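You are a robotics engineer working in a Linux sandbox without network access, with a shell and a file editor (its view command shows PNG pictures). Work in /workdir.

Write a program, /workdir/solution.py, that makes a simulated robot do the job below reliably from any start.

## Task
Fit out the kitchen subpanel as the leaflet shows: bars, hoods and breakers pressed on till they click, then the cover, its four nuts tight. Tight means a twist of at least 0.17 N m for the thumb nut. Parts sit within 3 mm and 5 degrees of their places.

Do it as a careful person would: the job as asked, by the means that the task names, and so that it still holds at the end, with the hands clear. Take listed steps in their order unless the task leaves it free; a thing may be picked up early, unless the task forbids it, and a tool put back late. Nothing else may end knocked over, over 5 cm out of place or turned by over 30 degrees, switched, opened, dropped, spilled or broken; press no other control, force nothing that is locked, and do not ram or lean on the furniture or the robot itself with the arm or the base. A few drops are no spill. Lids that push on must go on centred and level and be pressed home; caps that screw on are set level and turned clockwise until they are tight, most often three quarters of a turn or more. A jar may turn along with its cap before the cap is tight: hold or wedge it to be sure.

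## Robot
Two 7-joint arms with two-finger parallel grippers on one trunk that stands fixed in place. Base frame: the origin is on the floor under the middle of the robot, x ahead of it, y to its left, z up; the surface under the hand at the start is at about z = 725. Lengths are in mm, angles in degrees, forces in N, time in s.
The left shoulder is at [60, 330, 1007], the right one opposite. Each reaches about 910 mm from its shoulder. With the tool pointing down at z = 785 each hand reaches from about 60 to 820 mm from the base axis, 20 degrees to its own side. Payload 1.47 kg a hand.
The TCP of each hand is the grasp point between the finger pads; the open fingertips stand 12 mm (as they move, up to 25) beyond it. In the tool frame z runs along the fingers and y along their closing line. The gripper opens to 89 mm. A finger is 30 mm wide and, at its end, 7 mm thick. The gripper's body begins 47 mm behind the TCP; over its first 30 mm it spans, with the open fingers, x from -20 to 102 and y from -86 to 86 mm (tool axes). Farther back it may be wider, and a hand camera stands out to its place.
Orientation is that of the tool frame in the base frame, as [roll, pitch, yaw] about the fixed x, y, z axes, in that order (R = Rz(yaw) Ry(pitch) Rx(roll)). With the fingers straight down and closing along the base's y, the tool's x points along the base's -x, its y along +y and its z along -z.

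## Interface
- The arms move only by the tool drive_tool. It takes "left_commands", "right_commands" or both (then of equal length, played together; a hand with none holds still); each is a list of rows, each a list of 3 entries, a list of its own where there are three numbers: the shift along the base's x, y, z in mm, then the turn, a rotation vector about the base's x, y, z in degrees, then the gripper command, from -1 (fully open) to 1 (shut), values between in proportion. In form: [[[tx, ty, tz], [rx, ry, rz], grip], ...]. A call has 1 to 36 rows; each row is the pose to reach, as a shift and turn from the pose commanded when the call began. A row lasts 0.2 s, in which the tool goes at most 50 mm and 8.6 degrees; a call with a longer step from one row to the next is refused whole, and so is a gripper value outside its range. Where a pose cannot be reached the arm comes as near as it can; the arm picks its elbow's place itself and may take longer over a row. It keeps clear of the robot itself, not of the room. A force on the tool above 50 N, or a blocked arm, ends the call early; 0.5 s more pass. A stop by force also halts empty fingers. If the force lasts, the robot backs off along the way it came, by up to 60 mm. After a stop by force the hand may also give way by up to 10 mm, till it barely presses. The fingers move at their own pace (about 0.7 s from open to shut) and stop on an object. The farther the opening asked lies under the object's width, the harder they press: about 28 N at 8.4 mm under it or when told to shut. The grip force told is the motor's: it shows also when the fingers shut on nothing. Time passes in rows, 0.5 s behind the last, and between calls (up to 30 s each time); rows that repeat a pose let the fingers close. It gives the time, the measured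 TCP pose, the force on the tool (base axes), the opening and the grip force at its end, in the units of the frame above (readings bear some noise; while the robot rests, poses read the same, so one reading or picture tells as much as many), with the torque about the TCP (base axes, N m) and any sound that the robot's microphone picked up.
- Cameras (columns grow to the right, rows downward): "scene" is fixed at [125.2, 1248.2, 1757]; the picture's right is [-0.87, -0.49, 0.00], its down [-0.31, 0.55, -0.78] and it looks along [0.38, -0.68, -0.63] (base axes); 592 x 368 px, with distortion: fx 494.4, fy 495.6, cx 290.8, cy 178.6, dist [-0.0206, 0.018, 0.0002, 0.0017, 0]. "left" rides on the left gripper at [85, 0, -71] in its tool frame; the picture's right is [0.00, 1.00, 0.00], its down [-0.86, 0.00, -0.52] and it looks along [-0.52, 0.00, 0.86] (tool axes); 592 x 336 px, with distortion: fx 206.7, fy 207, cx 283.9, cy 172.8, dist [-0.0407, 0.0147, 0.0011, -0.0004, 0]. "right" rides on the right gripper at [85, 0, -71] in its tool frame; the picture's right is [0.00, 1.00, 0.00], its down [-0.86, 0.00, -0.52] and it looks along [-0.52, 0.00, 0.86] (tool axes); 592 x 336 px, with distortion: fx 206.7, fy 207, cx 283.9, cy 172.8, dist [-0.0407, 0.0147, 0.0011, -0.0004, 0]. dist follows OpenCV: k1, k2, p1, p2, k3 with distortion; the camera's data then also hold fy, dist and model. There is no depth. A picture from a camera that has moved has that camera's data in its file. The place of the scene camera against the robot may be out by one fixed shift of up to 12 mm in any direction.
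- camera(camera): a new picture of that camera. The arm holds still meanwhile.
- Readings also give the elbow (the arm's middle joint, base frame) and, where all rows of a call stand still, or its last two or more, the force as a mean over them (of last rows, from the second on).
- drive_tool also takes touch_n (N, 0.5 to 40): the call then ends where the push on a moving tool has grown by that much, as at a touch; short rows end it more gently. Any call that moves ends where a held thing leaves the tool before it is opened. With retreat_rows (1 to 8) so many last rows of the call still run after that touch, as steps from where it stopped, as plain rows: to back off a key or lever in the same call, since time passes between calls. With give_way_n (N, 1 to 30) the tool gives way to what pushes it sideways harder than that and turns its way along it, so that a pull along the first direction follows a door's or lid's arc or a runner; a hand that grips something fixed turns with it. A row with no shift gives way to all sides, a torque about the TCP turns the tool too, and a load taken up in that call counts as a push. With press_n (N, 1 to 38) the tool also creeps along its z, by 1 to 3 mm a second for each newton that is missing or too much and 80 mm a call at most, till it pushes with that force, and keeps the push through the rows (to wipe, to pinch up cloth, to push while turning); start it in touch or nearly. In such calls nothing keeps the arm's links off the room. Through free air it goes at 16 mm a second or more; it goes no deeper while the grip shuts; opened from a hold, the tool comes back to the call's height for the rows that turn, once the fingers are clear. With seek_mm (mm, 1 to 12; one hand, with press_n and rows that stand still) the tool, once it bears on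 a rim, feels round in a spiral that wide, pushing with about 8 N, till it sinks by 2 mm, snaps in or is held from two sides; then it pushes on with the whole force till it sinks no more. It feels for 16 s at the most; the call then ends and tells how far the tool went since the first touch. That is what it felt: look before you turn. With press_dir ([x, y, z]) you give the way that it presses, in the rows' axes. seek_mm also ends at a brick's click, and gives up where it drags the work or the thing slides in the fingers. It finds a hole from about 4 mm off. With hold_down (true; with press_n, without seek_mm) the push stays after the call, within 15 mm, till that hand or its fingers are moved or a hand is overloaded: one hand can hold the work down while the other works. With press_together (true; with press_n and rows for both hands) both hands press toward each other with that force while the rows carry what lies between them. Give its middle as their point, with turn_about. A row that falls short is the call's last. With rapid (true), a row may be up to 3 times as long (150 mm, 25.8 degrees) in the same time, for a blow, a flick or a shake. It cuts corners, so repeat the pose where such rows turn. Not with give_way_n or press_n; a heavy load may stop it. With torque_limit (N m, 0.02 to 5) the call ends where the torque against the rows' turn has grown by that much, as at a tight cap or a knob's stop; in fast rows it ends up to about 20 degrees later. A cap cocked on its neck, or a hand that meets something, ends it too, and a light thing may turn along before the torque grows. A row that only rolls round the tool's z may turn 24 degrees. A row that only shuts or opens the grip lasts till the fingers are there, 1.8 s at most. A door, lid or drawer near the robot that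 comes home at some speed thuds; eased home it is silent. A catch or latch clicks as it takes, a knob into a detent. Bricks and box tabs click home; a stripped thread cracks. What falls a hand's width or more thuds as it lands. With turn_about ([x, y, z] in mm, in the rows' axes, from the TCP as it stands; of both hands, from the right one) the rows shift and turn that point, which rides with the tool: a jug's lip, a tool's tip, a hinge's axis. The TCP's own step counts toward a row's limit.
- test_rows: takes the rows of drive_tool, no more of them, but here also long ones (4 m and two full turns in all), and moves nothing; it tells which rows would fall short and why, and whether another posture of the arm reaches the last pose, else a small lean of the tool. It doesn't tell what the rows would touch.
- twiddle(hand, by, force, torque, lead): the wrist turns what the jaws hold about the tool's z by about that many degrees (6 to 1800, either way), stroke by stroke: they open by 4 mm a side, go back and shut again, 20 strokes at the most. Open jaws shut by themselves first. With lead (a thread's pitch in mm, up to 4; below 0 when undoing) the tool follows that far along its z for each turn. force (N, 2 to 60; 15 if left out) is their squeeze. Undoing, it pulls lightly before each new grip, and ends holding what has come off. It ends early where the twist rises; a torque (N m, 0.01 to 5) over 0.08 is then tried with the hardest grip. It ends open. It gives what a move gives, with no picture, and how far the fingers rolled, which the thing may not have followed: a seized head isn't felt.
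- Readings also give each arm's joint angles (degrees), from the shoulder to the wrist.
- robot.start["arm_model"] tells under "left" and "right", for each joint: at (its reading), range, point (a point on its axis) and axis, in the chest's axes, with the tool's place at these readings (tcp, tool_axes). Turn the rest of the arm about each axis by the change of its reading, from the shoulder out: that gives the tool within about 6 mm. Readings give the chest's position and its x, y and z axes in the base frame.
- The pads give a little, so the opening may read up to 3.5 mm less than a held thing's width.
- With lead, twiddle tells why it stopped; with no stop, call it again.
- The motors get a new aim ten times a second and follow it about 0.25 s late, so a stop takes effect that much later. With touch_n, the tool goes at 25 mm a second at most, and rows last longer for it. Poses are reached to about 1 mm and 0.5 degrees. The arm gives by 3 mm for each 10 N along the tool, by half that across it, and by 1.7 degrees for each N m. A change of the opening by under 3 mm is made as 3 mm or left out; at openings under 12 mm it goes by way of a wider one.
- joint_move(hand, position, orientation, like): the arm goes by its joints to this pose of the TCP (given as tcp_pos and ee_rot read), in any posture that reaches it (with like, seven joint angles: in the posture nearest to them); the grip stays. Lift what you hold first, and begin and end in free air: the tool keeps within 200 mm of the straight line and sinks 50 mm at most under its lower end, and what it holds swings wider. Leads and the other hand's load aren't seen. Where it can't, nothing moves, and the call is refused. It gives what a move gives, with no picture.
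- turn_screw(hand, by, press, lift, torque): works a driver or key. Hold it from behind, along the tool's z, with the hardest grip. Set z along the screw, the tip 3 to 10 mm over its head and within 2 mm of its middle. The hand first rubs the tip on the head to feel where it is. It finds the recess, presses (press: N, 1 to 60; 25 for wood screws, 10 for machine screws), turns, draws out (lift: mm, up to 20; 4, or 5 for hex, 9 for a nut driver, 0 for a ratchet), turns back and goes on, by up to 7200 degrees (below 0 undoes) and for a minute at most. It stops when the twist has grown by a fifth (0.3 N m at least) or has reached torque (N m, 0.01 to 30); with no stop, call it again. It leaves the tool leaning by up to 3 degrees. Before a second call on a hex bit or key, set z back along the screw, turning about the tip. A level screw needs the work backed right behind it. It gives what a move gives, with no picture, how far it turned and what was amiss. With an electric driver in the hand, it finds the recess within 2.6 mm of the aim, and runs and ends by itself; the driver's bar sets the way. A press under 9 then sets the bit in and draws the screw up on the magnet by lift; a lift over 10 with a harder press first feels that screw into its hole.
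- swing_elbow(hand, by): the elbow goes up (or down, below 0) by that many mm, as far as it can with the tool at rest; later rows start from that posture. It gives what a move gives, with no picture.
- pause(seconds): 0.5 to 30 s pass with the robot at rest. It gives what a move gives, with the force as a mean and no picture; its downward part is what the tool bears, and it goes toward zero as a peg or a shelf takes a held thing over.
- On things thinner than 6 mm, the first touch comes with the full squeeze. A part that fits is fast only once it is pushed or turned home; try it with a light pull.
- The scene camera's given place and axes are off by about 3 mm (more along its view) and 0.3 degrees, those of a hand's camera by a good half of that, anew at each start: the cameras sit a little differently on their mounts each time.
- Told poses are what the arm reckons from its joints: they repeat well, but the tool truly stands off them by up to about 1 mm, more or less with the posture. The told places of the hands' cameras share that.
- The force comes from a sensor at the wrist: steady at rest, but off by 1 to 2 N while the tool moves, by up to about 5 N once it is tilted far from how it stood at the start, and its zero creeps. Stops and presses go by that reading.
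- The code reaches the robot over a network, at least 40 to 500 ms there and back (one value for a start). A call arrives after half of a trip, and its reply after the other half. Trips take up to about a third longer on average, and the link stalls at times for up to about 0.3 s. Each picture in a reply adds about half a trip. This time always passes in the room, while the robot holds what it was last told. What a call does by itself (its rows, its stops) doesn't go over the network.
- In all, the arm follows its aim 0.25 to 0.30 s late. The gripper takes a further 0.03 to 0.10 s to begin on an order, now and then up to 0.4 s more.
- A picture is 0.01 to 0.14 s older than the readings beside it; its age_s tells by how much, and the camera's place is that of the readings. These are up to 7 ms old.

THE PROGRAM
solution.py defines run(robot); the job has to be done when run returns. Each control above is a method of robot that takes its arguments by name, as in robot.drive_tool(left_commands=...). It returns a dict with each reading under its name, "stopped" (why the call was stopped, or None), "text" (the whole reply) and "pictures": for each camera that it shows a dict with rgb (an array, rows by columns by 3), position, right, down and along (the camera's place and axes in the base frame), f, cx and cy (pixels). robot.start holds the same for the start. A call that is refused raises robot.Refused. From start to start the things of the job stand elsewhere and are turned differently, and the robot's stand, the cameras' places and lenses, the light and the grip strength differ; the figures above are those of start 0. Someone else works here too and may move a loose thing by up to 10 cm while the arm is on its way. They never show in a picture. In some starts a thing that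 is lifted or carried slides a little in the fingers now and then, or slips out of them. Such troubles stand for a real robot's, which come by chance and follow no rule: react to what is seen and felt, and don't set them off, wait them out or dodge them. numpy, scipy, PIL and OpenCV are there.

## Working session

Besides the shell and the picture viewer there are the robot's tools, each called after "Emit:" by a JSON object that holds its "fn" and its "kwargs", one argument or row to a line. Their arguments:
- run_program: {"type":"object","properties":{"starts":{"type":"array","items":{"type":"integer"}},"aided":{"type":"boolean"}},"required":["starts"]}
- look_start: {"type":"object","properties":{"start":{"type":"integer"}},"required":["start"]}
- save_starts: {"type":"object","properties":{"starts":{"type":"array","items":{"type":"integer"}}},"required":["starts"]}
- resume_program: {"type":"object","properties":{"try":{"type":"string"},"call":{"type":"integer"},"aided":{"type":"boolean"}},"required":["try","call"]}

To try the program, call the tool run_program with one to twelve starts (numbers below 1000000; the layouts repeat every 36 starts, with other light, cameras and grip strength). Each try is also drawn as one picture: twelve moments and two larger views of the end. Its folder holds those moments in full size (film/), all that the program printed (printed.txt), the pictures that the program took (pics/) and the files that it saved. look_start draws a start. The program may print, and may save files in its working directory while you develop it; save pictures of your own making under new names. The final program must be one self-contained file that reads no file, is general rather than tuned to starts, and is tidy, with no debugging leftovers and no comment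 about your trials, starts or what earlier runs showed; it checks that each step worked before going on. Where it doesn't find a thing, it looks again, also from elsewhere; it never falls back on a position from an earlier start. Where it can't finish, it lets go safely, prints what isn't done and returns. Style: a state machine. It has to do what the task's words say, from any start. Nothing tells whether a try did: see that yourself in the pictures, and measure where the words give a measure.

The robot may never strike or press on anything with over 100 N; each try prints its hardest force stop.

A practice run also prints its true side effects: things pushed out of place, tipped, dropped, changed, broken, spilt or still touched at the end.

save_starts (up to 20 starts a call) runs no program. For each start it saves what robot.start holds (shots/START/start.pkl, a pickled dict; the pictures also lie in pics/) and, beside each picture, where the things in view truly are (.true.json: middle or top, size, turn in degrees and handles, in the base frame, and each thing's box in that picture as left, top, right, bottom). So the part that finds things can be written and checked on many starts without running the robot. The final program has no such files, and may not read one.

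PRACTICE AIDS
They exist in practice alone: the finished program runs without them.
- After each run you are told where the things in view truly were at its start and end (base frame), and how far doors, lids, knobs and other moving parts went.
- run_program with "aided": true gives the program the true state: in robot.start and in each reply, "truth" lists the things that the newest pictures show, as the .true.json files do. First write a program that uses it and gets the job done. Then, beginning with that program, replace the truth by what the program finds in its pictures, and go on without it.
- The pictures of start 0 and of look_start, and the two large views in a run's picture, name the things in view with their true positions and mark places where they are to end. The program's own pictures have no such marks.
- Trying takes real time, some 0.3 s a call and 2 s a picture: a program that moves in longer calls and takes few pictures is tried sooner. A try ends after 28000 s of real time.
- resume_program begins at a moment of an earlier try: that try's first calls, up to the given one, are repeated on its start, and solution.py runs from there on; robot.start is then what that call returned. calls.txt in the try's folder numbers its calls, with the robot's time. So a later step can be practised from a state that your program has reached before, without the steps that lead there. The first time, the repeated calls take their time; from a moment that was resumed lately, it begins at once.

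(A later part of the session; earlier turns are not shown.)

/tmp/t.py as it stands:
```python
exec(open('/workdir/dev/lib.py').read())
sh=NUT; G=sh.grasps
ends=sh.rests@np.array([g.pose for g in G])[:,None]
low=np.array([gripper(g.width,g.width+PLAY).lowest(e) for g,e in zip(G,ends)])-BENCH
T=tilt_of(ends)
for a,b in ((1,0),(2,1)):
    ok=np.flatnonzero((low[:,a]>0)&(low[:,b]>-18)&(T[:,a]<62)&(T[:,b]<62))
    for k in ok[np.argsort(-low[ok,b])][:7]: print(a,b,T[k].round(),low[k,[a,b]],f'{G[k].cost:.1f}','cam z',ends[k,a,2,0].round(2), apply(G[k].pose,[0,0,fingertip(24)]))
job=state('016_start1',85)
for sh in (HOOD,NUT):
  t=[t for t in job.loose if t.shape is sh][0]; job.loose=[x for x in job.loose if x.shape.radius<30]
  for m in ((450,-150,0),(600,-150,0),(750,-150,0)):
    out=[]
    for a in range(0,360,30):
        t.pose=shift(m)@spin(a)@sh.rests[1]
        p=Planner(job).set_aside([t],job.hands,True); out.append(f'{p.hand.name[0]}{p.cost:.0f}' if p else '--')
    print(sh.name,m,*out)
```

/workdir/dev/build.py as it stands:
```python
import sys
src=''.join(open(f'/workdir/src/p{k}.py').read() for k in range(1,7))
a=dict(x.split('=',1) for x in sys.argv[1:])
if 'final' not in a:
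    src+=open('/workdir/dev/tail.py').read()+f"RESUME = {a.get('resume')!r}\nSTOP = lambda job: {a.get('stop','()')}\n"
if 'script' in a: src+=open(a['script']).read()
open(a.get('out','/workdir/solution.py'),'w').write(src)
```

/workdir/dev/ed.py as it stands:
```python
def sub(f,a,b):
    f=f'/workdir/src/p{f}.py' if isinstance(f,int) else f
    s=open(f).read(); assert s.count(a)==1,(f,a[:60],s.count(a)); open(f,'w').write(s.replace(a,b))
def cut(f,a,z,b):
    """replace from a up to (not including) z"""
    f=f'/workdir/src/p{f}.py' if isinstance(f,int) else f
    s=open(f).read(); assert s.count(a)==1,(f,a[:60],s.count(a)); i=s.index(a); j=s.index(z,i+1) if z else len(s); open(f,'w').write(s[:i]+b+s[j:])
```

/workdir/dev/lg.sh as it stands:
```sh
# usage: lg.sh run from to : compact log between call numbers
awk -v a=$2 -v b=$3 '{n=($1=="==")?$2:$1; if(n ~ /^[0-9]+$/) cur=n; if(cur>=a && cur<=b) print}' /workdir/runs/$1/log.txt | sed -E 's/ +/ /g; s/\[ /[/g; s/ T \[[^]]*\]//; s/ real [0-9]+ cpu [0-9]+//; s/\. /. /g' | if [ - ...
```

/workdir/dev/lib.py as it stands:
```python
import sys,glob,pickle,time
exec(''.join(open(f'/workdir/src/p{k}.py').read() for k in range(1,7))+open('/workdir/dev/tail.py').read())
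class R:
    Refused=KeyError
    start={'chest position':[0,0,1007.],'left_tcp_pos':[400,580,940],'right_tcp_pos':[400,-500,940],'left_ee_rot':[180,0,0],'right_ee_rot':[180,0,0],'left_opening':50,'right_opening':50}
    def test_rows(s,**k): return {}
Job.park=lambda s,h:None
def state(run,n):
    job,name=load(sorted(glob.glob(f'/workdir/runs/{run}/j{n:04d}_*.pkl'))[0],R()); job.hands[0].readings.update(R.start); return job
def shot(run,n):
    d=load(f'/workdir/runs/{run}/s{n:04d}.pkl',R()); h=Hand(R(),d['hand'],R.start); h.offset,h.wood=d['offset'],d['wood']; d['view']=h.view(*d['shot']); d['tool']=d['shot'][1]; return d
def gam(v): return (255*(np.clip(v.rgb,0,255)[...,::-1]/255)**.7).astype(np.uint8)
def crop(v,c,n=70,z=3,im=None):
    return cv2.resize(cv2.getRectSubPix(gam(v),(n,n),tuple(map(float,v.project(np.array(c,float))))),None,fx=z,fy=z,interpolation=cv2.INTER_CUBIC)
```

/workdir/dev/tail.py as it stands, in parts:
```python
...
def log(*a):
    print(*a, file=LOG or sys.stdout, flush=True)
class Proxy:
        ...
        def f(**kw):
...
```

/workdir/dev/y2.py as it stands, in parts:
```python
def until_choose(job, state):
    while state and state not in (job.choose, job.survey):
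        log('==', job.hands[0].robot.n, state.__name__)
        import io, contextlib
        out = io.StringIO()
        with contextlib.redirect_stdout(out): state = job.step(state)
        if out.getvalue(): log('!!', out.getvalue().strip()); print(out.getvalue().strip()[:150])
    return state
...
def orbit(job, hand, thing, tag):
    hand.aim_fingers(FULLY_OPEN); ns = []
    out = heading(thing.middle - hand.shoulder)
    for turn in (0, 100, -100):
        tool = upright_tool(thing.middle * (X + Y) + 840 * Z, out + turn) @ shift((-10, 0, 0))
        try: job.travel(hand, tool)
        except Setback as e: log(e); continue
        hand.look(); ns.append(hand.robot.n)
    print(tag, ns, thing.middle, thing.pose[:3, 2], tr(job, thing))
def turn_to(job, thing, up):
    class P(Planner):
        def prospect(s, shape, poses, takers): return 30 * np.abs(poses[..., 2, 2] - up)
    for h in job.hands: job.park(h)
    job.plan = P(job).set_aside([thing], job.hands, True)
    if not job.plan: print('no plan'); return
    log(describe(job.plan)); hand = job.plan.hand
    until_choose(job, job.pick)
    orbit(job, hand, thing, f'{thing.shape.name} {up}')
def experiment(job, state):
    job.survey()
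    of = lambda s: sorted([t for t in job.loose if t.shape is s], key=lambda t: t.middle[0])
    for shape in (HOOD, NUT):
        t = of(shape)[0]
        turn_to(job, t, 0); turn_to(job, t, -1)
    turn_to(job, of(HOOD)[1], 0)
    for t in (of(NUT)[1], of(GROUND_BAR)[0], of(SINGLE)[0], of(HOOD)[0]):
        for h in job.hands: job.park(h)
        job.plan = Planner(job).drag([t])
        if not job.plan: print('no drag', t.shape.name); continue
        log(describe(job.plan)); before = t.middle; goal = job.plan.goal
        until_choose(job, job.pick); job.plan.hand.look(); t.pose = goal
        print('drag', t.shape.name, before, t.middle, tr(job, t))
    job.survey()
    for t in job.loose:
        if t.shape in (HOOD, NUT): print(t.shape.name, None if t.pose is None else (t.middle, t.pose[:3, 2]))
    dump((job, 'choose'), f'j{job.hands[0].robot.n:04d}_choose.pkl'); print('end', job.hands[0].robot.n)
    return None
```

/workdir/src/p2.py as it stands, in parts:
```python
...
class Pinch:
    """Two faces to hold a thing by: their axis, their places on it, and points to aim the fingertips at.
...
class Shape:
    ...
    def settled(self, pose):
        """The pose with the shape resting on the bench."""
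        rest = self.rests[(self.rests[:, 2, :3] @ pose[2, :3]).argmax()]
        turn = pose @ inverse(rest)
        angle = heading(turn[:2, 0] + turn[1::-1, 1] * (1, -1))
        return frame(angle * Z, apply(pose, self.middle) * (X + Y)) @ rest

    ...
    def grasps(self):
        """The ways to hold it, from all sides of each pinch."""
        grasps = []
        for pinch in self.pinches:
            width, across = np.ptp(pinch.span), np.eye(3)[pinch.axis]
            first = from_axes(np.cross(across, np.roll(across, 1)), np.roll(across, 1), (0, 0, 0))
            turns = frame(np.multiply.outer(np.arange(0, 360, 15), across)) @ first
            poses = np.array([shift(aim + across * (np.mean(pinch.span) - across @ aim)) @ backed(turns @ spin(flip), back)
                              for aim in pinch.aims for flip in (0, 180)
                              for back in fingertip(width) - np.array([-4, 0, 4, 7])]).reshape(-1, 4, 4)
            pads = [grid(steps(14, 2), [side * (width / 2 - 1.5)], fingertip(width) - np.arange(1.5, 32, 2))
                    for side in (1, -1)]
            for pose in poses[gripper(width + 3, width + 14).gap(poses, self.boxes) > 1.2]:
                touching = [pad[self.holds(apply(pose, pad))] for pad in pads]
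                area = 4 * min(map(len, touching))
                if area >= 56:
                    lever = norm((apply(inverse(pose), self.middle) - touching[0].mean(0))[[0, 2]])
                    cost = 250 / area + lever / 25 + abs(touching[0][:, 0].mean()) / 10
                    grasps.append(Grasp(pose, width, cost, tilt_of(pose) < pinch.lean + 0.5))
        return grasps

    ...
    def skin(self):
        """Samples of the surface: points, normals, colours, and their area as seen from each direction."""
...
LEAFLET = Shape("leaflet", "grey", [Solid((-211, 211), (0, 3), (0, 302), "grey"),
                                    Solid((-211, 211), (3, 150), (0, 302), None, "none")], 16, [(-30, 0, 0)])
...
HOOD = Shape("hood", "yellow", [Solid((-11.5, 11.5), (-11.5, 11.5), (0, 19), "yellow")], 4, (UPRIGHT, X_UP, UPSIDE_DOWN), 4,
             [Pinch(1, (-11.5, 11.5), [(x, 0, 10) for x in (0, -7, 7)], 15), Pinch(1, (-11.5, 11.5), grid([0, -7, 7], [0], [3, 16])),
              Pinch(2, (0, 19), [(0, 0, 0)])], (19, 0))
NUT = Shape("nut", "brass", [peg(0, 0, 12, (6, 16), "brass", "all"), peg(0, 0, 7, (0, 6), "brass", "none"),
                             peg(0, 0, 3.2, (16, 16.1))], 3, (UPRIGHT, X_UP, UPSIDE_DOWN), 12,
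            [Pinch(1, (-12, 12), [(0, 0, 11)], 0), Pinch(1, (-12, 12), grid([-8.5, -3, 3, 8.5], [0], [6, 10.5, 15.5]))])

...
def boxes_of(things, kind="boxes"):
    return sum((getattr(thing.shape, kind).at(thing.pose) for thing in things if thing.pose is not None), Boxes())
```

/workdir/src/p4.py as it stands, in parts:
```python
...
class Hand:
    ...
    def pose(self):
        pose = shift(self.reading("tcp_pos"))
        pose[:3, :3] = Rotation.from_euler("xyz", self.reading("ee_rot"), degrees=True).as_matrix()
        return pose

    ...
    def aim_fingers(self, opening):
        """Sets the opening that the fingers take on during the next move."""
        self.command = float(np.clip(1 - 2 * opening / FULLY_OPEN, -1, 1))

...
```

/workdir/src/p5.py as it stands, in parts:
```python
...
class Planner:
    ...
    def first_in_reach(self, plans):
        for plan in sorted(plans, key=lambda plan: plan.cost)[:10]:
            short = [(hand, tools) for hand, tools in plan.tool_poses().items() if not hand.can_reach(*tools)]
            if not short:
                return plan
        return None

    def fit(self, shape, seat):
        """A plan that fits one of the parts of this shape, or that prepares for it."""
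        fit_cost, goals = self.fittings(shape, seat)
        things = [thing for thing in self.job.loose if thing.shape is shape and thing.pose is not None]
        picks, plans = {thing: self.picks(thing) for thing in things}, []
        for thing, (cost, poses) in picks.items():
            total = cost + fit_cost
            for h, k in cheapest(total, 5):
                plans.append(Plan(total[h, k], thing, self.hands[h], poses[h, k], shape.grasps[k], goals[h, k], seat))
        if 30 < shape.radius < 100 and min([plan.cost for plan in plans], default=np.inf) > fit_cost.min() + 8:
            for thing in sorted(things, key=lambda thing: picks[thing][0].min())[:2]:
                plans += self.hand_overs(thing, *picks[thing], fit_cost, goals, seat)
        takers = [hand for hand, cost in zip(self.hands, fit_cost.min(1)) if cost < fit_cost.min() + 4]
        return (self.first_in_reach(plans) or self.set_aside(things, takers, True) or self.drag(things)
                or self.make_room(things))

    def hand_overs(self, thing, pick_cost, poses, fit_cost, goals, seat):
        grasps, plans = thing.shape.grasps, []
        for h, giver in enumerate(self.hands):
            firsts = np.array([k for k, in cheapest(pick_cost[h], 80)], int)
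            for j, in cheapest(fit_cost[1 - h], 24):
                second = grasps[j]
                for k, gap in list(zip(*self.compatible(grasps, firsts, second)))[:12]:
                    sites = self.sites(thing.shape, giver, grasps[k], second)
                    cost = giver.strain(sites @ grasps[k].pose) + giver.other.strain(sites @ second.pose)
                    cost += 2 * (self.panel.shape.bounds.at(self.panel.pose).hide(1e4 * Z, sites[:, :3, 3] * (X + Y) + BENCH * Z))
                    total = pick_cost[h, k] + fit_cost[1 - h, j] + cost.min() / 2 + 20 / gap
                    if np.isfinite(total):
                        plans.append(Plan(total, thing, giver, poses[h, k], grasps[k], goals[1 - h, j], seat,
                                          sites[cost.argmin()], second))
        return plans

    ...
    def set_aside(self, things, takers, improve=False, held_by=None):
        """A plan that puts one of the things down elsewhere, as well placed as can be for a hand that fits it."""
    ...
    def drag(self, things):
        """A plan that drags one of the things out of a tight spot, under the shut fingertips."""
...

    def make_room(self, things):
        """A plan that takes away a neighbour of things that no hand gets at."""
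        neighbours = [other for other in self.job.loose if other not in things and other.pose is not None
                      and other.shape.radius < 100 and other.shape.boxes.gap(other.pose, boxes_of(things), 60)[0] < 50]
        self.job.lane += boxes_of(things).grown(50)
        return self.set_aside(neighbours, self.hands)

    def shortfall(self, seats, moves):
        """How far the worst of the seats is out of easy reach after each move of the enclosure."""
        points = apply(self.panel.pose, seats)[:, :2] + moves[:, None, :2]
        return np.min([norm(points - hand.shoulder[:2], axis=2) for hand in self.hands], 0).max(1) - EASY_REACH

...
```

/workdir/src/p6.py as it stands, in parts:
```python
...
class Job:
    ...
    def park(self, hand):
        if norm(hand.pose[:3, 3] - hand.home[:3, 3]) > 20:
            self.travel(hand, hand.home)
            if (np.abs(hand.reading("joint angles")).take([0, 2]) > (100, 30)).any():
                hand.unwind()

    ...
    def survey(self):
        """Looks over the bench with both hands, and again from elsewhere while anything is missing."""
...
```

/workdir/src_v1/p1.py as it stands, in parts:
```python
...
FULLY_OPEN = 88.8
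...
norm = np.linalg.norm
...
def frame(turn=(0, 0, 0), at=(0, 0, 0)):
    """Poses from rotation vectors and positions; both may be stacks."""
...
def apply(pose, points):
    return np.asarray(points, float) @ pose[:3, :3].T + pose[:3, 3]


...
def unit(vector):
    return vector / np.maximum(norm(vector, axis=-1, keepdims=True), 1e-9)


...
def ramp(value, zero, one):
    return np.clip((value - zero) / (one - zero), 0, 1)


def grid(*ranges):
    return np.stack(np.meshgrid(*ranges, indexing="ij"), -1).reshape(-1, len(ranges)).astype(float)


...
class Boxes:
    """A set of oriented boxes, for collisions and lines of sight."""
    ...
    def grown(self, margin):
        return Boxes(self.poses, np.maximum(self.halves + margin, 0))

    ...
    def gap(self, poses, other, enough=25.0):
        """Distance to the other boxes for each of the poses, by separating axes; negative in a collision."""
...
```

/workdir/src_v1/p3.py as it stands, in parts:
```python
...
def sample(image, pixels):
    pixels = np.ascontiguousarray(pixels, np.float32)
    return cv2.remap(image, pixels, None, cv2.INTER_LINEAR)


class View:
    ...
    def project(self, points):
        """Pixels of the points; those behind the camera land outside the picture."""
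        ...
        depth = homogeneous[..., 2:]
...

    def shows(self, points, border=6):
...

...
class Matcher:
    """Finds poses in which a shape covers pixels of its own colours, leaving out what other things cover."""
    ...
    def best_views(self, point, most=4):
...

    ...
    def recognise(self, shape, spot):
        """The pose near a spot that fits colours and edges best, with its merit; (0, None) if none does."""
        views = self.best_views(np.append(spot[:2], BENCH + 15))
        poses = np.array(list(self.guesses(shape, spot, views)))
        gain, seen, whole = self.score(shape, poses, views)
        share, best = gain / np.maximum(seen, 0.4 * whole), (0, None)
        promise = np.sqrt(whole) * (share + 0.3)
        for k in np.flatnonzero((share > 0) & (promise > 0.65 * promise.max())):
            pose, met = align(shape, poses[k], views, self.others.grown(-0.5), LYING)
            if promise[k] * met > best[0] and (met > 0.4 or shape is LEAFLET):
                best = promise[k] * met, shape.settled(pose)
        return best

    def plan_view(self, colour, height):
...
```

```bash
cd /workdir && PYTHONPATH=dev python3 - <<'EOF'
from ed import *
sub(2,'''Pinch(1, (-12, 12), grid([-8.5, -3, 3, 8.5], [0], [6, 10.5, 15.5]))])''','''Pinch(1, (-12, 12), grid([-10, -3.5, 3.5, 10], [0], [6, 10, 16])),
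             Pinch(2, (0, 16), [(0, 0, 0)])])''')
sub(2,'if area >= 56:','if area >= 48:')
cut(5,'        return (self.first_in_reach(plans) or self.set_aside(things, takers, True)','    def hand_overs','''        return self.first_in_reach(plans) or self.set_aside(things, takers, True) or self.make_room(things, takers)

''')
cut(5,'    def make_room(','    def shortfall','''    def make_room(self, things, takers):
        """A plan that gets things out of a place where they can't be taken as needed, or that clears it."""
        neighbours = [other for other in self.job.loose if other not in things and other.pose is not None
                      and other.shape.radius < 100 and other.shape.boxes.gap(other.pose, boxes_of(things), 60)[0] < 50]
        self.job.lane += boxes_of(things).grown(50)
        return self.set_aside(things, takers) or self.drag(things) or self.set_aside(neighbours, self.hands)

''')
EOF
sed -i 's/^for sh in (HOOD,NUT):/for sh,r in ((NUT,1),(NUT,2)):/; s/sh.rests\[1\]/sh.rests[r]/; s/range(0,360,30)/range(0,360,45)/; s/\[:7\]/[:3]/' /tmp/t.py; python3 /tmp/t.py
```

```text
1 0 [ 60.  30. 120.] [1. 3.] 5.4 cam z -0.5 [-3.5  0.  16. ]
1 0 [ 60.  30. 120.] [ 1.9 -0.5] 4.1 cam z -0.5 [-2.6  0.  12.5]
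1 0 [ 30.  60. 150.] [ 0.5 -1. ] 3.3 cam z 0.87 [1.5 0.  6.5]
2 1 [150.  60.  30.] [ 2. -9.] 5.7 cam z -0.5 [-8.   0.   6.5]
2 1 [150.  60.  30.] [  2.5 -11. ] 5.9 cam z -0.5 [-10.   0.   6.]
nut (450, -150, 0) l15 l16 r16 r17 r17 l16 l15 r16
nut (600, -150, 0) l15 r16 r15 r17 r19 r19 l15 r15
nut (750, -150, 0) l16 r14 r18 r24 r25 r24 r24 r15
nut (450, -150, 0) l46 l46 l46 l46 l46 l46 l46 l46
nut (600, -150, 0) r47 r47 r47 r47 r47 r47 r47 r47
nut (750, -150, 0) r47 r46 r47 r46 r47 r46 r47 r46
```

```bash
cd /workdir && python3 - <<'EOF'
s=open('dev/y2.py').read()
i=s.index("    for shape in (HOOD, NUT):"); j=s.index("    job.survey()\n    for t in job.loose:")
s=s[:i]+'''    for t in of(HOOD):
        if t.pose[2, 2] < 0: t.pose = t.pose @ frame((180, 0, 0), (0, 0, 19))
    for shape in (HOOD, NUT):
        a, b = of(shape)[:2]
        orbit(job, min(job.hands, key=lambda h: norm(h.shoulder - a.middle)), a, shape.name + ' upright')
        turn_to(job, a, 0); turn_to(job, a, -1); turn_to(job, b, 0)
    for h in job.hands: job.park(h)
'''+s[j:]
s=s.replace("    hand.aim_fingers(FULLY_OPEN); ns = []","    job.park(hand.other); hand.aim_fingers(FULLY_OPEN); ns = []").replace("    until_choose(job, job.pick)\n    orbit","    until_choose(job, job.pick); job.outdated = False\n    orbit")
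open('dev/y2.py','w').write(s)
EOF
python3 dev/build.py script=dev/y2.py
```

```text
(no output)
```

Emit:
{"fn": "run_program", "kwargs": {
  "starts": [1,3],
  "aided": true
}}

```text
start 1: the program ran to its end; ended at 384 s after 168 calls; force stops 0; side effects: none; picture: runs/017_start1/film.png
truly, at the start (base frame, mm): subpanel enclosure middle [667.0, 324.0, 764.0], turned -93.0 degrees; panel cover middle [640.0, 658.0, 739.0], turned -8.0 degrees; neutral bar middle [505.0, -7.0, 734.0], turned -96.0 degrees; ground bar middle [458.0, 472.0, 734.0], turned 76.0 degrees; lug hood middle [459.0, 122.0, 734.0], turned -66.0 degrees; lug hood middle [576.0, 85.0, 734.0], turned 153.0 degrees; double breaker middle [825.0, -126.0, 750.0], turned -64.0 degrees; ground fault breaker middle [592.0, -17.0, 737.0], turned 136.0 degrees; single breaker middle [458.0, 255.0, 737.0], turned -69.0 degrees; single breaker middle [473.0, -113.0, 737.0], turned -4.0 degrees; ground fault breaker middle [760.0, 92.0, 737.0], turned -111.0 degrees; single breaker middle [773.0, -9.0, 737.0], turned 175.0 degrees; single breaker middle [590.0, -186.0, 737.0], turned -97.0 degrees; thumb nut middle [426.0, 334.0, 733.0], turned -132.0 degrees; thumb nut middle [472.0, 386.0, 733.0], turned -11.0 degrees; thumb nut middle [441.0, 52.0, 733.0], turned -177.0 degrees
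truly, at the end (base frame, mm): subpanel enclosure middle [667.0, 324.0, 764.0], turned -93.0 degrees; panel cover middle [640.0, 658.0, 739.0], turned -8.0 degrees; neutral bar middle [505.0, -7.0, 734.0], turned -96.0 degrees; ground bar middle [458.0, 472.0, 734.0], turned 76.0 degrees; lug hood middle [439.0, 147.0, 736.0], turned -90.0 degrees; lug hood middle [601.0, 87.0, 736.0], turned -180.0 degrees; double breaker middle [825.0, -126.0, 750.0], turned -64.0 degrees; ground fault breaker middle [592.0, -17.0, 737.0], turned 136.0 degrees; single breaker middle [459.0, 256.0, 737.0], turned -69.0 degrees; single breaker middle [473.0, -113.0, 737.0], turned -4.0 degrees; ground fault breaker middle [760.0, 92.0, 737.0], turned -111.0 degrees; single breaker middle [773.0, -9.0, 737.0], turned 175.0 degrees; single breaker middle [590.0, -186.0, 737.0], turned -97.0 degrees; thumb nut middle [439.0, -12.0, 733.0], turned 5.0 degrees; thumb nut middle [472.0, 386.0, 733.0], turned -11.0 degrees; thumb nut middle [437.0, 68.0, 737.0], turned 180.0 degrees
hood upright [26, 28, 30] [458.4 123.9 734.5] [ 0. -0.  1.] ([459.0, 122.0, 734.0], -66.0, 0)
hood 0 [45, 47, 49] [438.9 147.8 736.5] [-0. -1.  0.] ([439.0, 147.0, 736.0], -90.0, 90)
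Setback in pick: something is in the way at the hood
hood -1 [58, 60, 62] [438.6 147.  734.5] [0. 0. 1.] ([439.0, 147.0, 736.0], -90.0, 90)
hood 0 [77, 79, 81] [600.9  87.6 736.5] [-1.  0.  0.] ([601.0, 87.0, 736.0], -180.0, 90)
nut upright [84, 86, 88] [425.4 336.  733. ] [0. 0. 1.] ([426.0, 334.0, 733.0], -132.0, 0)
nut 0 [102, 104, 106] [440.5 -12.1 737. ] [0.9 0.5 0. ] ([442.0, -13.0, 737.0], -59.0, 90)
nut -1 [120, 122, 124] [440.5 -12.5 733. ] [ 0. -0. -1.] ([439.0, -12.0, 733.0], 5.0, 180)
nut 0 [139, 141, 143] [440.2  68.7 737. ] [-0.  1.  0.] ([437.0, 68.0, 737.0], 180.0, 90)
hood (array([439. , 149.8, 736.5]), array([ 0., -1.,  0.]))
hood (array([600.7,  86.9, 736.5]), array([ 1., -0.,  0.]))
nut (array([511.4,  85.1, 733. ]), array([0., 0., 1.]))
nut (array([472.2, 387.1, 733. ]), array([0., 0., 1.]))
nut (array([439.6,  -9.1, 733. ]), array([ 0., -0., -1.]))
nut (array([437.3,  71.3, 737. ]), array([-0.1,  1. ,  0. ]))
end 168
left: 16 t None real 442

start 3: the program ran to its end; ended at 249 s after 118 calls; force stops 0; side effects: none; picture: runs/017_start3/film.png
truly, at the start (base frame, mm): subpanel enclosure middle [692.0, 153.0, 764.0], turned 89.0 degrees; panel cover middle [599.0, 554.0, 739.0], turned 71.0 degrees; neutral bar middle [494.0, 122.0, 734.0], turned 3.0 degrees; ground bar middle [477.0, 64.0, 734.0], turned -28.0 degrees; lug hood middle [729.0, -89.0, 734.0], turned -134.0 degrees; lug hood middle [539.0, 328.0, 734.0], turned -148.0 degrees; double breaker middle [718.0, -187.0, 750.0], turned -55.0 degrees; ground fault breaker middle [537.0, -376.0, 737.0], turned 65.0 degrees; single breaker middle [460.0, -138.0, 737.0], turned 151.0 degrees; single breaker middle [588.0, -214.0, 737.0], turned 65.0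 degrees; ground fault breaker middle [603.0, -150.0, 737.0], turned -88.0 degrees; single breaker middle [462.0, -257.0, 737.0], turned -174.0 degrees; single breaker middle [771.0, -356.0, 737.0], turned 39.0 degrees; thumb nut middle [432.0, 196.0, 733.0], turned 82.0 degrees; thumb nut middle [410.0, 245.0, 733.0], turned -148.0 degrees; thumb nut middle [412.0, -37.0, 733.0], turned -74.0 degrees
truly, at the end (base frame, mm): subpanel enclosure middle [692.0, 153.0, 764.0], turned 89.0 degrees; panel cover middle [599.0, 554.0, 739.0], turned 71.0 degrees; neutral bar middle [494.0, 122.0, 734.0], turned 3.0 degrees; ground bar middle [477.0, 64.0, 734.0], turned -28.0 degrees; lug hood middle [729.0, -89.0, 734.0], turned -134.0 degrees; lug hood middle [746.0, 402.0, 736.0], turned 60.0 degrees; double breaker middle [718.0, -187.0, 750.0], turned -55.0 degrees; ground fault breaker middle [537.0, -376.0, 737.0], turned 65.0 degrees; single breaker middle [460.0, -138.0, 737.0], turned 151.0 degrees; single breaker middle [588.0, -214.0, 737.0], turned 65.0 degrees; ground fault breaker middle [603.0, -150.0, 737.0], turned -88.0 degrees; single breaker middle [462.0, -257.0, 737.0], turned -174.0 degrees; single breaker middle [771.0, -356.0, 737.0], turned 39.0 degrees; thumb nut middle [432.0, 196.0, 733.0], turned 82.0 degrees; thumb nut middle [424.0, 283.0, 737.0], turned -156.0 degrees; thumb nut middle [426.0, -19.0, 737.0], turned -119.0 degrees
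hood upright [26, 28, 30] [539.6 328.3 734.5] [0. 0. 1.] ([539.0, 328.0, 734.0], -148.0, 0)
hood 0 [45, 47, 49] [745.9 401.6 736.5] [-0.9  0.5  0. ] ([746.0, 402.0, 736.0], 60.0, 90)
no plan
no plan
nut upright [52, 54, 56] [410.6 246.8 733. ] [0. 0. 1.] ([410.0, 245.0, 733.0], -148.0, 0)
nut 0 [70, 72, 74] [425.8 282.2 737. ] [ 0.5 -0.9  0. ] ([424.0, 283.0, 737.0], -156.0, 90)
no plan
nut 0 [88, 90, 92] [426.4 -17.6 737. ] [ 0.9 -0.5  0. ] ([426.0, -19.0, 737.0], -119.0, 90)
hood (array([745.8, 402.9, 736.5]), array([ 0.9, -0.5,  0. ]))
hood (array([729.1, -87.6, 734.5]), array([ 0.,  0., -1.]))
nut (array([432.1, 198.2, 733. ]), array([0., 0., 1.]))
nut (array([510.1, 197.2, 733. ]), array([0., 0., 1.]))
nut (array([424. , 284.7, 737. ]), array([ 0.4, -0.9,  0. ]))
nut (array([425.6, -16.6, 737. ]), array([ 0.9, -0.4,  0. ]))
end 118
left: 16 t None real 291
```

```bash
cd /workdir && bash dev/lg.sh 017_start1 50 56 q 220; cat > /tmp/t.py <<'EOF'
exec(open('/workdir/dev/lib.py').read())
rows=[]
for run,ns,c in (('017_start1',(26,28,30),(459,122,734)),('017_start1',(45,47,49),(439,147,736)),('017_start1',(77,79,81),(601,87,736)),('017_start3',(45,47,49),(746,402,736))):
    ims=[crop(shot(run,n)['view'],c,64,3) for n in ns]
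    last=168 if run[-1]=='1' else 118
    vs=[shot(run,int(f[-8:-4]))['view'] for f in sorted(glob.glob(f'/workdir/runs/{run}/s0*.pkl'))]
    vs=vs[:10] if ns[0]==26 else vs[-10:]
    vs=Matcher(vs,Boxes()).best_views(np.array(c,float))
    ims+=[crop(v,c,32,6) for v in vs]+[np.zeros((192,192,3),np.uint8)]*(4-len(vs))
    rows.append(np.hstack(ims))
cv2.imwrite('/workdir/v/a.png',np.vstack(rows))
EOF
python3 /tmp/t.py
```

```text
50 t114 r drive18 [399.5 -500.6 940.4] F [-0.4 0. 0.3] o 88.7 q [11, -19, -35, 137, -12, 59, -16] 
51 t116 r joint0 [400. -500. 940.2] F [-0.1 0.6 0.5] o 88.7 q [-23, -15, -2, 137, 0, 57, -25] 
PLAN hood left cost 13.2 w23 at [439. 166.8 758.1] tilt 30 up [-1. -0. 0.] -> None [658.1 -112.5 753.5] tilt 60 up [0. 0. -1.]
== 52 pick
53 t120 l drive14 [439.6 166.7 838.6] F [0.4 -0.7 0.7] o 34.9 q [-18, 0, 30, 143, 48, 40, 63] 
 align a0054_hood met 0.89 moved [-0.3 -0.8 -0. ] [-0. -0. 0.] err [-0.4 -0. 0.5] yaw -60.92 (-90.0, 90)
55 t123 l drive36 {T4.0} [440. 168.5 839. ] F [0.5 -2.1 1.8] o 34.9 q [-35, 26, 25, 136, 70, 73, 22] TOUCH8
!! Setback in pick: something is in the way at the hood
== 55 recover
56 t124 l drive4 [439.3 168.1 912.4] F [0.5 -2. 1. ] o 34.9 q [-37, 12, 26, 138, 71, 80, 30] 
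```

View /workdir/v/a.png

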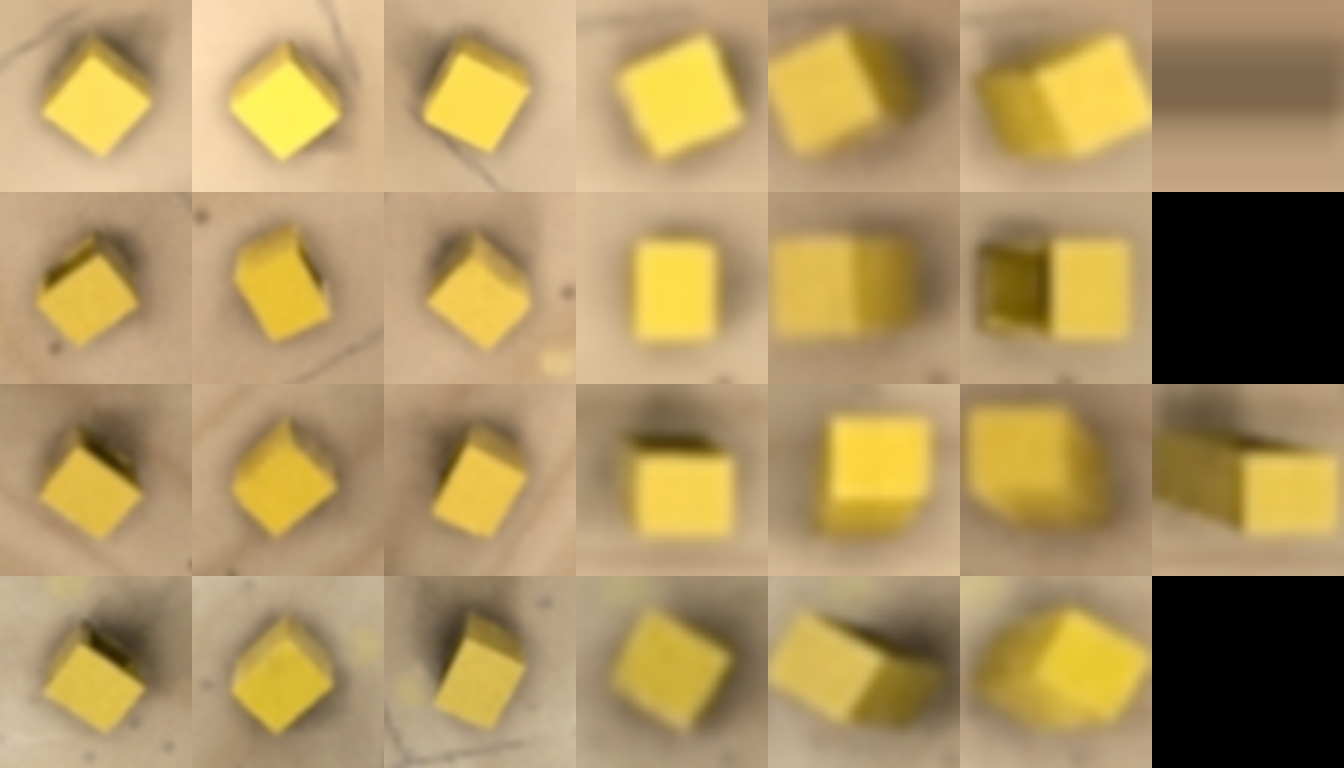

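```bash
cd /workdir && PYTHONPATH=dev python3 - <<'EOF'
from ed import *
sub(2,'''        rest = self.rests[(self.rests[:, 2, :3] @ pose[2, :3]).argmax()]
''','''        rests = (self.rests[:, None] @ self.turns).reshape(-1, 4, 4)
        rest = rests[(rests[:, 2, :3] @ pose[2, :3]).argmax()]
''')
sub(3,'''            if promise[k] * met > best[0] and (met > 0.4 or shape is LEAFLET):
                best = promise[k] * met, shape.settled(pose)
        return best
''','''            merit = promise[k] * met * (np.exp(2 * self.shading(pose, views)) if shape is HOOD else 1)
            if merit > best[0] and (met > 0.4 or shape is LEAFLET):
                best = merit, shape.settled(pose)
        return best

    @staticmethod
    def shading(pose, views):
        """How well a hood in this pose has its open end dark and its closed end bright."""
        ends, normals = apply(pose, [0 * Z, 19 * Z]), np.outer((-1, 1), pose[:3, 2])
        fit = weight = 0
        for view in views:
            light = sample(view.rgb[..., 1], view.project(np.r_[ends, apply(pose, HOOD.skin[0] * 0.85 + Z)])[None])[0]
            darkness = 1 - light[:2] / np.percentile(light, 90) - 0.36 + 0.24 * normals[:, 2]
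            facing = ramp((unit(view.eye - ends) * normals).sum(1), 0.2, 0.6) * view.shows(ends)
            fit, weight = fit + facing @ (np.clip(darkness, -0.15, 0.15) * (1, -1)), weight + facing.sum()
        return fit / (weight + 0.3)
''')
EOF
cat > /tmp/t.py <<'EOF'
exec(open('/workdir/dev/lib.py').read())
def views(run,last):
    fs=[int(f[-8:-4]) for f in sorted(glob.glob(f'/workdir/runs/{run}/s0*.pkl'))]; fs=[n for n in fs if n<=last][-10:]
    D=[shot(run,n) for n in fs]; return [d['view'] for d in D], {tuple(t['centre']):t['tilt'] for d in D for t in d['truth'] if t['name']=='lug hood'}
import re
runs=[('017_start1',24),('017_start1',168),('017_start3',118),('016_start2',82)]
for r in ('015_start0','015_start13'):
    L=open(f'/workdir/runs/{r}/log.txt').read().split('\n'); ns=[int(L[i+1].split()[1]) for i,l in enumerate(L) if l.startswith("[('encl")]
    runs+=[(r,n) for n in ns]
for run,last in runs:
    V,T=views(run,last); m=Matcher(V,Boxes())
    for c,tilt in T.items():
        if c[2]>745: continue
        merit,pose=m.recognise(HOOD,np.array(c)); 
        if pose is None: print(run,last,c,'none'); continue
        vs=m.best_views(np.array(c)); ends=apply(pose,[0*Z,19*Z]); n=np.outer((-1,1),pose[:3,2]); o=[]
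        for v in vs:
            light=sample(v.rgb[...,1],v.project(np.r_[ends,apply(pose,HOOD.skin[0]*.85+Z)])[None])[0]; f=(unit(v.eye-ends)*n).sum(1)
            o+=[f"{'OC'[k]}{1-light[k]/np.percentile(light,90):.2f}({f[k]:.1f})" for k in (0,1) if f[k]>.2 and v.shows(ends[k])]
        print(run,last,c,tilt,pose[:3,2],f'{m.shading(pose,vs):.2f}',*o)
EOF
python3 /tmp/t.py
```

```text
017_start1 24 (459.0, 122.0, 734.0) none
017_start1 24 (576.0, 85.0, 734.0) 0 [0. 0. 1.] 0.11 C0.01(0.9) C0.02(0.9) C0.00(0.8) C-0.01(0.7)
017_start1 168 (439.0, 147.0, 736.0) 90 [ 0. -1.  0.] 0.04 C0.43(0.6) O0.64(0.6)
017_start1 168 (601.0, 87.0, 736.0) 90 [ 1. -0.  0.] -0.00 C0.83(0.3) O0.37(0.4) O0.40(0.4)
017_start3 118 (729.0, -89.0, 734.0) none
017_start3 118 (746.0, 402.0, 736.0) 90 [-0.9  0.5  0. ] 0.04 C0.30(0.4)
016_start2 82 (488.0, 306.0, 734.0) 0 [0. 0. 1.] 0.10 C0.01(0.9) C0.02(0.9) C0.02(0.8) C0.02(0.8)
016_start2 82 (468.0, 250.0, 734.0) 0 [0. 0. 1.] 0.09 C0.01(1.0) C0.03(0.9)
015_start0 23 (490.0, 489.0, 734.0) 0 [0. 0. 1.] 0.10 C0.03(1.0) C0.01(0.9) C0.00(0.8) C0.01(0.7)
015_start0 23 (580.0, -51.0, 734.0) 0 [0. 0. 1.] 0.10 C0.02(0.9) C-0.00(0.9) C-0.01(0.8) C0.03(0.8)
015_start0 105 (539.0, 535.0, 734.0) 0 [0. 0. 1.] 0.10 C0.03(0.9) C0.02(0.9) C0.01(0.8) C0.01(0.8)
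015_start0 105 (580.0, -51.0, 734.0) 0 [0. 0. 1.] 0.09 C0.01(0.9) C0.04(0.9) C0.01(0.8) C0.03(0.8)
015_start0 137 (497.0, 524.0, 736.0) 90 [-1.   0.1  0. ] 0.12 O0.86(0.5) O0.83(0.4)
015_start0 137 (580.0, -51.0, 734.0) 0 [0. 0. 1.] 0.10 C0.01(0.9) C0.02(0.9) C-0.00(0.8) C0.03(0.8)
015_start0 347 (481.0, 513.0, 736.0) 90 [-0.3  0.9  0. ] 0.08 O0.72(0.2) C0.31(0.4) O0.88(0.4)
015_start0 443 (517.0, 520.0, 734.0) 180 [ 0.  0. -1.] 0.14 O0.85(0.9) O0.76(0.9) O0.82(0.8) O0.73(0.7)
015_start0 533 (480.0, 478.0, 734.0) 180 [ 0.  0. -1.] 0.14 O0.90(1.0) O0.66(0.9) O0.87(0.8) O0.80(0.7)
015_start0 587 (483.0, 459.0, 734.0) 180 [-0.  0. -1.] 0.14 O0.82(1.0) O0.69(0.8) O0.82(0.8) O0.78(0.7)
015_start0 641 (481.0, 458.0, 734.0) 180 [ 0. -0. -1.] 0.14 O0.86(1.0) O0.73(0.8) O0.84(0.8) O0.78(0.7)
015_start13 23 (401.0, -76.0, 734.0) 0 [0. 0. 1.] nan C0.00(1.0) C0.01(0.8) C-0.01(0.8)
015_start13 23 (544.0, -73.0, 734.0) 0 [0. 0. 1.] 0.10 C-0.00(1.0) C0.02(0.9) C-0.01(0.8) C0.02(0.7)
015_start13 104 (401.0, -76.0, 734.0) 0 [0. 0. 1.] 0.10 C-0.01(1.0) C0.03(0.8) C-0.00(0.8)
015_start13 104 (544.0, -73.0, 734.0) 0 [0. 0. 1.] 0.11 C0.01(1.0) C-0.00(0.9) C0.01(0.8) C0.01(0.7)
015_start13 128 (401.0, -76.0, 734.0) 0 [0. 0. 1.] 0.10 C0.00(1.0) C0.01(0.8) C0.01(0.8)
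015_start13 128 (544.0, -73.0, 734.0) 0 [0. 0. 1.] 0.10 C0.02(1.0) C0.01(0.9) C0.00(0.8) C-0.01(0.7)
015_start13 152 (401.0, -76.0, 734.0) 0 [0. 0. 1.] nan C-0.01(1.0) C0.02(0.8) C0.01(0.8)
015_start13 152 (544.0, -73.0, 734.0) 0 [0. 0. 1.] 0.11 C0.01(1.0) C0.00(0.9) C0.00(0.8) C0.00(0.7)
015_start13 176 (401.0, -76.0, 734.0) 0 [0. 0. 1.] nan C0.01(1.0) C0.00(0.8) C0.02(0.8)
015_start13 176 (544.0, -73.0, 734.0) 0 [0. 0. 1.] 0.11 C0.01(1.0) C-0.00(0.9) C-0.01(0.8) C0.01(0.7)
015_start13 200 (401.0, -76.0, 734.0) 0 [0. 0. 1.] nan C0.02(1.0) C0.01(0.8) C0.02(0.8)
015_start13 200 (544.0, -73.0, 734.0) 0 [0. 0. 1.] 0.10 C0.02(1.0) C0.00(0.9) C0.01(0.8) C0.01(0.7)
015_start13 224 (401.0, -76.0, 734.0) 0 [0. 0. 1.] nan C0.03(1.0) C0.01(0.8) C0.00(0.8)
015_start13 224 (544.0, -73.0, 734.0) 0 [0. 0. 1.] 0.10 C0.02(1.0) C0.02(0.9) C0.00(0.8) C0.01(0.7)<string>:643: RuntimeWarning: invalid value encountered in divide
```

```bash
cd /workdir && PYTHONPATH=dev python3 - <<'EOF'
from ed import *
sub(3,'''1 - light[:2] / np.percentile(light, 90) - 0.36 + 0.24 * normals[:, 2]''','''0.47 + 0.2 * normals[:, 2] - light[:2] / (np.percentile(light, 90) + 1)''')
EOF
sed -i 's/^for r in (.015_start0.,.015_start13.):/for r in ():/' /tmp/t.py; python3 /tmp/t.py; python3 dev/build.py
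```

```text
017_start1 24 (459.0, 122.0, 734.0) 0 [0. 0. 1.] 0.14 C0.01(1.0) C-0.01(0.8) C0.00(0.7)
017_start1 24 (576.0, 85.0, 734.0) 0 [0. 0. 1.] 0.14 C0.01(0.9) C0.02(0.9) C0.00(0.8) C-0.01(0.7)
017_start1 168 (439.0, 147.0, 736.0) 90 [ 0. -1.  0.] 0.09 C0.43(0.6) O0.64(0.6)
017_start1 168 (601.0, 87.0, 736.0) 90 [-1.  0.  0.] 0.11 O0.83(0.3) C0.37(0.4) C0.40(0.4)
017_start3 118 (729.0, -89.0, 734.0) 0 [0. 0. 1.] 0.14 C0.04(1.0) C0.02(0.8) C0.01(0.8)
017_start3 118 (746.0, 402.0, 736.0) 90 [-0.9  0.5  0. ] 0.09 C0.30(0.4)
016_start2 82 (488.0, 306.0, 734.0) 0 [0. 0. 1.] 0.14 C0.01(0.9) C0.02(0.9) C0.02(0.8) C0.02(0.8)
016_start2 82 (468.0, 250.0, 734.0) 0 [0. 0. 1.] 0.13 C0.01(1.0) C0.03(0.9)
```

Emit:
{"fn": "run_program", "kwargs": {
  "starts": [0,13,16,20],
  "aided": true
}}

```text
start 0: the program ran to its end; ended at 1652 s after 595 calls; force stops 0; side effects: none; picture: runs/018_start0/film.png
truly, at the start (base frame, mm): subpanel enclosure middle [675.0, 187.0, 764.0], turned -96.0 degrees; panel cover middle [687.0, 593.0, 739.0], turned 83.0 degrees; neutral bar middle [486.0, 90.0, 734.0], turned -106.0 degrees; ground bar middle [504.0, 284.0, 736.0], turned -89.0 degrees; lug hood middle [490.0, 489.0, 734.0], turned -96.0 degrees; lug hood middle [580.0, -51.0, 734.0], turned -47.0 degrees; double breaker middle [464.0, -88.0, 750.0], turned -1.0 degrees; ground fault breaker middle [599.0, -120.0, 737.0], turned -56.0 degrees; single breaker middle [583.0, -315.0, 737.0], turned -45.0 degrees; single breaker middle [506.0, -208.0, 737.0], turned 123.0 degrees; ground fault breaker middle [856.0, -110.0, 737.0], turned -131.0 degrees; single breaker middle [744.0, -118.0, 737.0], turned 51.0 degrees; single breaker middle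 [706.0, -306.0, 737.0], turned -112.0 degrees; thumb nut middle [471.0, 369.0, 733.0], turned 62.0 degrees; thumb nut middle [519.0, 203.0, 733.0], turned -52.0 degrees; thumb nut middle [451.0, 240.0, 733.0], turned 57.0 degrees
truly, at the end (base frame, mm): subpanel enclosure middle [644.0, 240.0, 764.0], turned -98.0 degrees; panel cover middle [644.0, 240.0, 802.0], turned -98.0 degrees; double breaker middle [617.0, 297.0, 775.0], turned -98.0 degrees; ground fault breaker middle [612.0, 259.0, 775.0], turned -98.0 degrees; single breaker middle [604.0, 209.0, 775.0], turned -98.0 degrees; single breaker middle [597.0, 159.0, 775.0], turned -98.0 degrees; ground fault breaker middle [601.0, 184.0, 775.0], turned -98.0 degrees; single breaker middle [593.0, 133.0, 775.0], turned -98.0 degrees; single breaker middle [608.0, 234.0, 775.0], turned -98.0 degrees; thumb nut middle [578.0, 394.0, 798.0], turned 83.0 degrees; thumb nut middle [752.0, 368.0, 798.0], turned 70.0 degrees; thumb nut middle [711.0, 85.0, 798.0], turned 43.0 degrees; thumb nut middle [537.0, 111.0, 798.0], turned 171.0 degrees
353 Setback in put_down: stopped in row 7 (left hand): the held thing left the tool; the commanded pose is now the measured one
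386 Setback in pull: the left hand fell short
595 The subpanel is fitted out.
left: 0 t 1652.0 real 2217

start 13: the program ran to its end; ended at 1893 s after 673 calls; force stops 0; side effects: none; picture: runs/018_start13/film.png
truly, at the start (base frame, mm): subpanel enclosure middle [688.0, 121.0, 764.0], turned -90.0 degrees; panel cover middle [611.0, 503.0, 739.0], turned -145.0 degrees; neutral bar middle [534.0, 16.0, 736.0], turned -99.0 degrees; ground bar middle [530.0, 207.0, 736.0], turned -106.0 degrees; lug hood middle [401.0, -76.0, 734.0], turned 92.0 degrees; lug hood middle [544.0, -73.0, 734.0], turned 24.0 degrees; double breaker middle [891.0, -275.0, 750.0], turned -32.0 degrees; ground fault breaker middle [408.0, 3.0, 737.0], turned -113.0 degrees; single breaker middle [582.0, -366.0, 737.0], turned 119.0 degrees; single breaker middle [773.0, -240.0, 737.0], turned 82.0 degrees; ground fault breaker middle [660.0, -107.0, 737.0], turned 65.0 degrees; single breaker middle [464.0, -211.0, 737.0], turned -31.0 degrees; single breaker middle [587.0, -269.0, 737.0], turned -151.0 degrees; thumb nut middle [455.0, 256.0, 733.0], turned 7.0 degrees; thumb nut middle [450.0, 168.0, 733.0], turned 2.0 degrees; thumb nut middle [469.0, -88.0, 733.0], turned 171.0 degrees
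truly, at the end (base frame, mm): subpanel enclosure middle [600.0, 111.0, 764.0], turned -89.0 degrees; panel cover middle [599.0, 111.0, 802.0], turned -89.0 degrees; double breaker middle [564.0, 163.0, 775.0], turned -89.0 degrees; ground fault breaker middle [564.0, 125.0, 775.0], turned -89.0 degrees; single breaker middle [565.0, 99.0, 775.0], turned -89.0 degrees; single breaker middle [567.0, -2.0, 775.0], turned -89.0 degrees; ground fault breaker middle [566.0, 49.0, 775.0], turned -89.0 degrees; single breaker middle [566.0, 23.0, 775.0], turned -89.0 degrees; single breaker middle [565.0, 74.0, 775.0], turned -89.0 degrees; thumb nut middle [685.0, 256.0, 798.0], turned -86.0 degrees; thumb nut middle [509.0, 252.0, 798.0], turned -86.0 degrees; thumb nut middle [514.0, -34.0, 798.0], turned 103.0 degrees
32 Setback in pull: the left hand fell short
397 Setback in pull: the left hand fell short
431 Setback in pull: the right hand fell short
504 Setback in insert: stopped in row 4 (right hand): the held thing left the tool; the commanded pose is now the measured one
673 The subpanel is fitted out.
left: 0 t 1892.7 real 2422

start 16: the program ran to its end; ended at 1799 s after 685 calls; force stops 0; side effects: none; picture: runs/018_start16/film.png
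truly, at the start (base frame, mm): subpanel enclosure middle [676.0, 225.0, 764.0], turned -86.0 degrees; panel cover middle [607.0, 611.0, 739.0], turned 116.0 degrees; neutral bar middle [499.0, 17.0, 734.0], turned 167.0 degrees; ground bar middle [519.0, 302.0, 734.0], turned 111.0 degrees; lug hood middle [504.0, 78.0, 734.0], turned -32.0 degrees; lug hood middle [439.0, -51.0, 734.0], turned 77.0 degrees; double breaker middle [681.0, -278.0, 750.0], turned 12.0 degrees; ground fault breaker middle [618.0, -173.0, 737.0], turned -152.0 degrees; single breaker middle [492.0, -148.0, 737.0], turned 70.0 degrees; single breaker middle [836.0, -45.0, 737.0], turned -119.0 degrees; ground fault breaker middle [650.0, -32.0, 737.0], turned -24.0 degrees; single breaker middle [459.0, -311.0, 737.0], turned 63.0 degrees; single breaker middle [791.0, -175.0, 737.0], turned -63.0 degrees; thumb nut middle [505.0, 385.0, 733.0], turned -174.0 degrees; thumb nut middle [474.0, 207.0, 733.0], turned -156.0 degrees; thumb nut middle [524.0, 225.0, 733.0], turned 77.0 degrees
truly, at the end (base frame, mm): subpanel enclosure middle [633.0, 246.0, 764.0], turned -88.0 degrees; panel cover middle [633.0, 246.0, 802.0], turned -88.0 degrees; double breaker middle [596.0, 297.0, 775.0], turned -88.0 degrees; ground fault breaker middle [597.0, 259.0, 775.0], turned -88.0 degrees; single breaker middle [598.0, 234.0, 775.0], turned -88.0 degrees; single breaker middle [601.0, 158.0, 775.0], turned -88.0 degrees; ground fault breaker middle [600.0, 183.0, 775.0], turned -88.0 degrees; single breaker middle [599.0, 208.0, 775.0], turned -88.0 degrees; single breaker middle [602.0, 132.0, 775.0], turned -88.0 degrees; thumb nut middle [726.0, 106.0, 798.0], turned 166.0 degrees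; thumb nut middle [550.0, 100.0, 798.0], turned -161.0 degrees; thumb nut middle [715.0, 392.0, 798.0], turned 105.0 degrees; thumb nut middle [539.0, 386.0, 798.0], turned 178.0 degrees
113 Setback in insert: stopped in row 10 (left hand): the held thing left the tool; the commanded pose is now the measured one
518 Setback in put_down: stopped in row 10 (right hand): the held thing left the tool; the commanded pose is now the measured one
563 Setback in pull: the left hand fell short
685 The subpanel is fitted out.
left: 0 t 1799.2 real 2358

start 20: the program ran to its end; ended at 950 s after 482 calls; force stops 0; side effects: none; picture: runs/018_start20/film.png
truly, at the start (base frame, mm): subpanel enclosure middle [685.0, 294.0, 764.0], turned -95.0 degrees; panel cover middle [624.0, 700.0, 739.0], turned 170.0 degrees; neutral bar middle [487.0, 261.0, 734.0], turned 2.0 degrees; ground bar middle [518.0, 462.0, 734.0], turned -132.0 degrees; lug hood middle [591.0, 88.0, 734.0], turned 95.0 degrees; lug hood middle [542.0, 38.0, 734.0], turned 55.0 degrees; double breaker middle [468.0, 115.0, 750.0], turned -23.0 degrees; ground fault breaker middle [623.0, -38.0, 737.0], turned 46.0 degrees; single breaker middle [744.0, -226.0, 737.0], turned 142.0 degrees; single breaker middle [483.0, -96.0, 737.0], turned 91.0 degrees; ground fault breaker middle [459.0, 1.0, 737.0], turned 94.0 degrees; single breaker middle [557.0, -265.0, 737.0], turned 152.0 degrees; single breaker middle [628.0, -125.0, 758.0], turned -74.0 degrees; thumb nut middle [478.0, 529.0, 733.0], turned 97.0 degrees; thumb nut middle [472.0, 334.0, 733.0], turned -175.0 degrees; thumb nut middle [708.0, 43.0, 733.0], turned 131.0 degrees
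truly, at the end (base frame, mm): subpanel enclosure middle [684.0, 294.0, 764.0], turned -95.0 degrees; panel cover middle [624.0, 700.0, 739.0], turned 170.0 degrees; neutral bar middle [742.0, 344.0, 770.0], turned -95.0 degrees; ground bar middle [731.0, 224.0, 770.0], turned 85.0 degrees; lug hood middle [636.0, 415.0, 771.0], turned 174.0 degrees; lug hood middle [683.0, 410.0, 771.0], turned 84.0 degrees; double breaker middle [654.0, 349.0, 775.0], turned -95.0 degrees; ground fault breaker middle [643.0, 236.0, 776.0], turned -95.0 degrees; single breaker middle [744.0, -226.0, 737.0], turned 142.0 degrees; single breaker middle [483.0, -96.0, 737.0], turned 91.0 degrees; ground fault breaker middle [650.0, 311.0, 775.0], turned -95.0 degrees; single breaker middle [557.0, -265.0, 737.0], turned 152.0 degrees; single breaker middle [628.0, -125.0, 758.0], turned -74.0 degrees; thumb nut middle [478.0, 529.0, 733.0], turned 97.0 degrees; thumb nut middle [472.0, 334.0, 733.0], turned -175.0 degrees; thumb nut middle [708.0, 43.0, 733.0], turned 131.0 degrees
229 Setback in insert: stopped in row 8 (left hand): the held thing left the tool; the commanded pose is now the measured one
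272 Setback in choose: no way to go on with the ground fault breaker
314 Setback in choose: no way to go on with the ground fault breaker
356 Setback in choose: no way to go on with the ground fault breaker
398 Setback in choose: no way to go on with the ground fault breaker
440 Setback in choose: no way to go on with the ground fault breaker
482 Setback in choose: no way to go on with the ground fault breaker
482 Not done: ground fault breaker, single breaker, single breaker, single breaker, single breaker, cover, nut, nut, nut, nut
left: 10 t 949.9 real 1097
```

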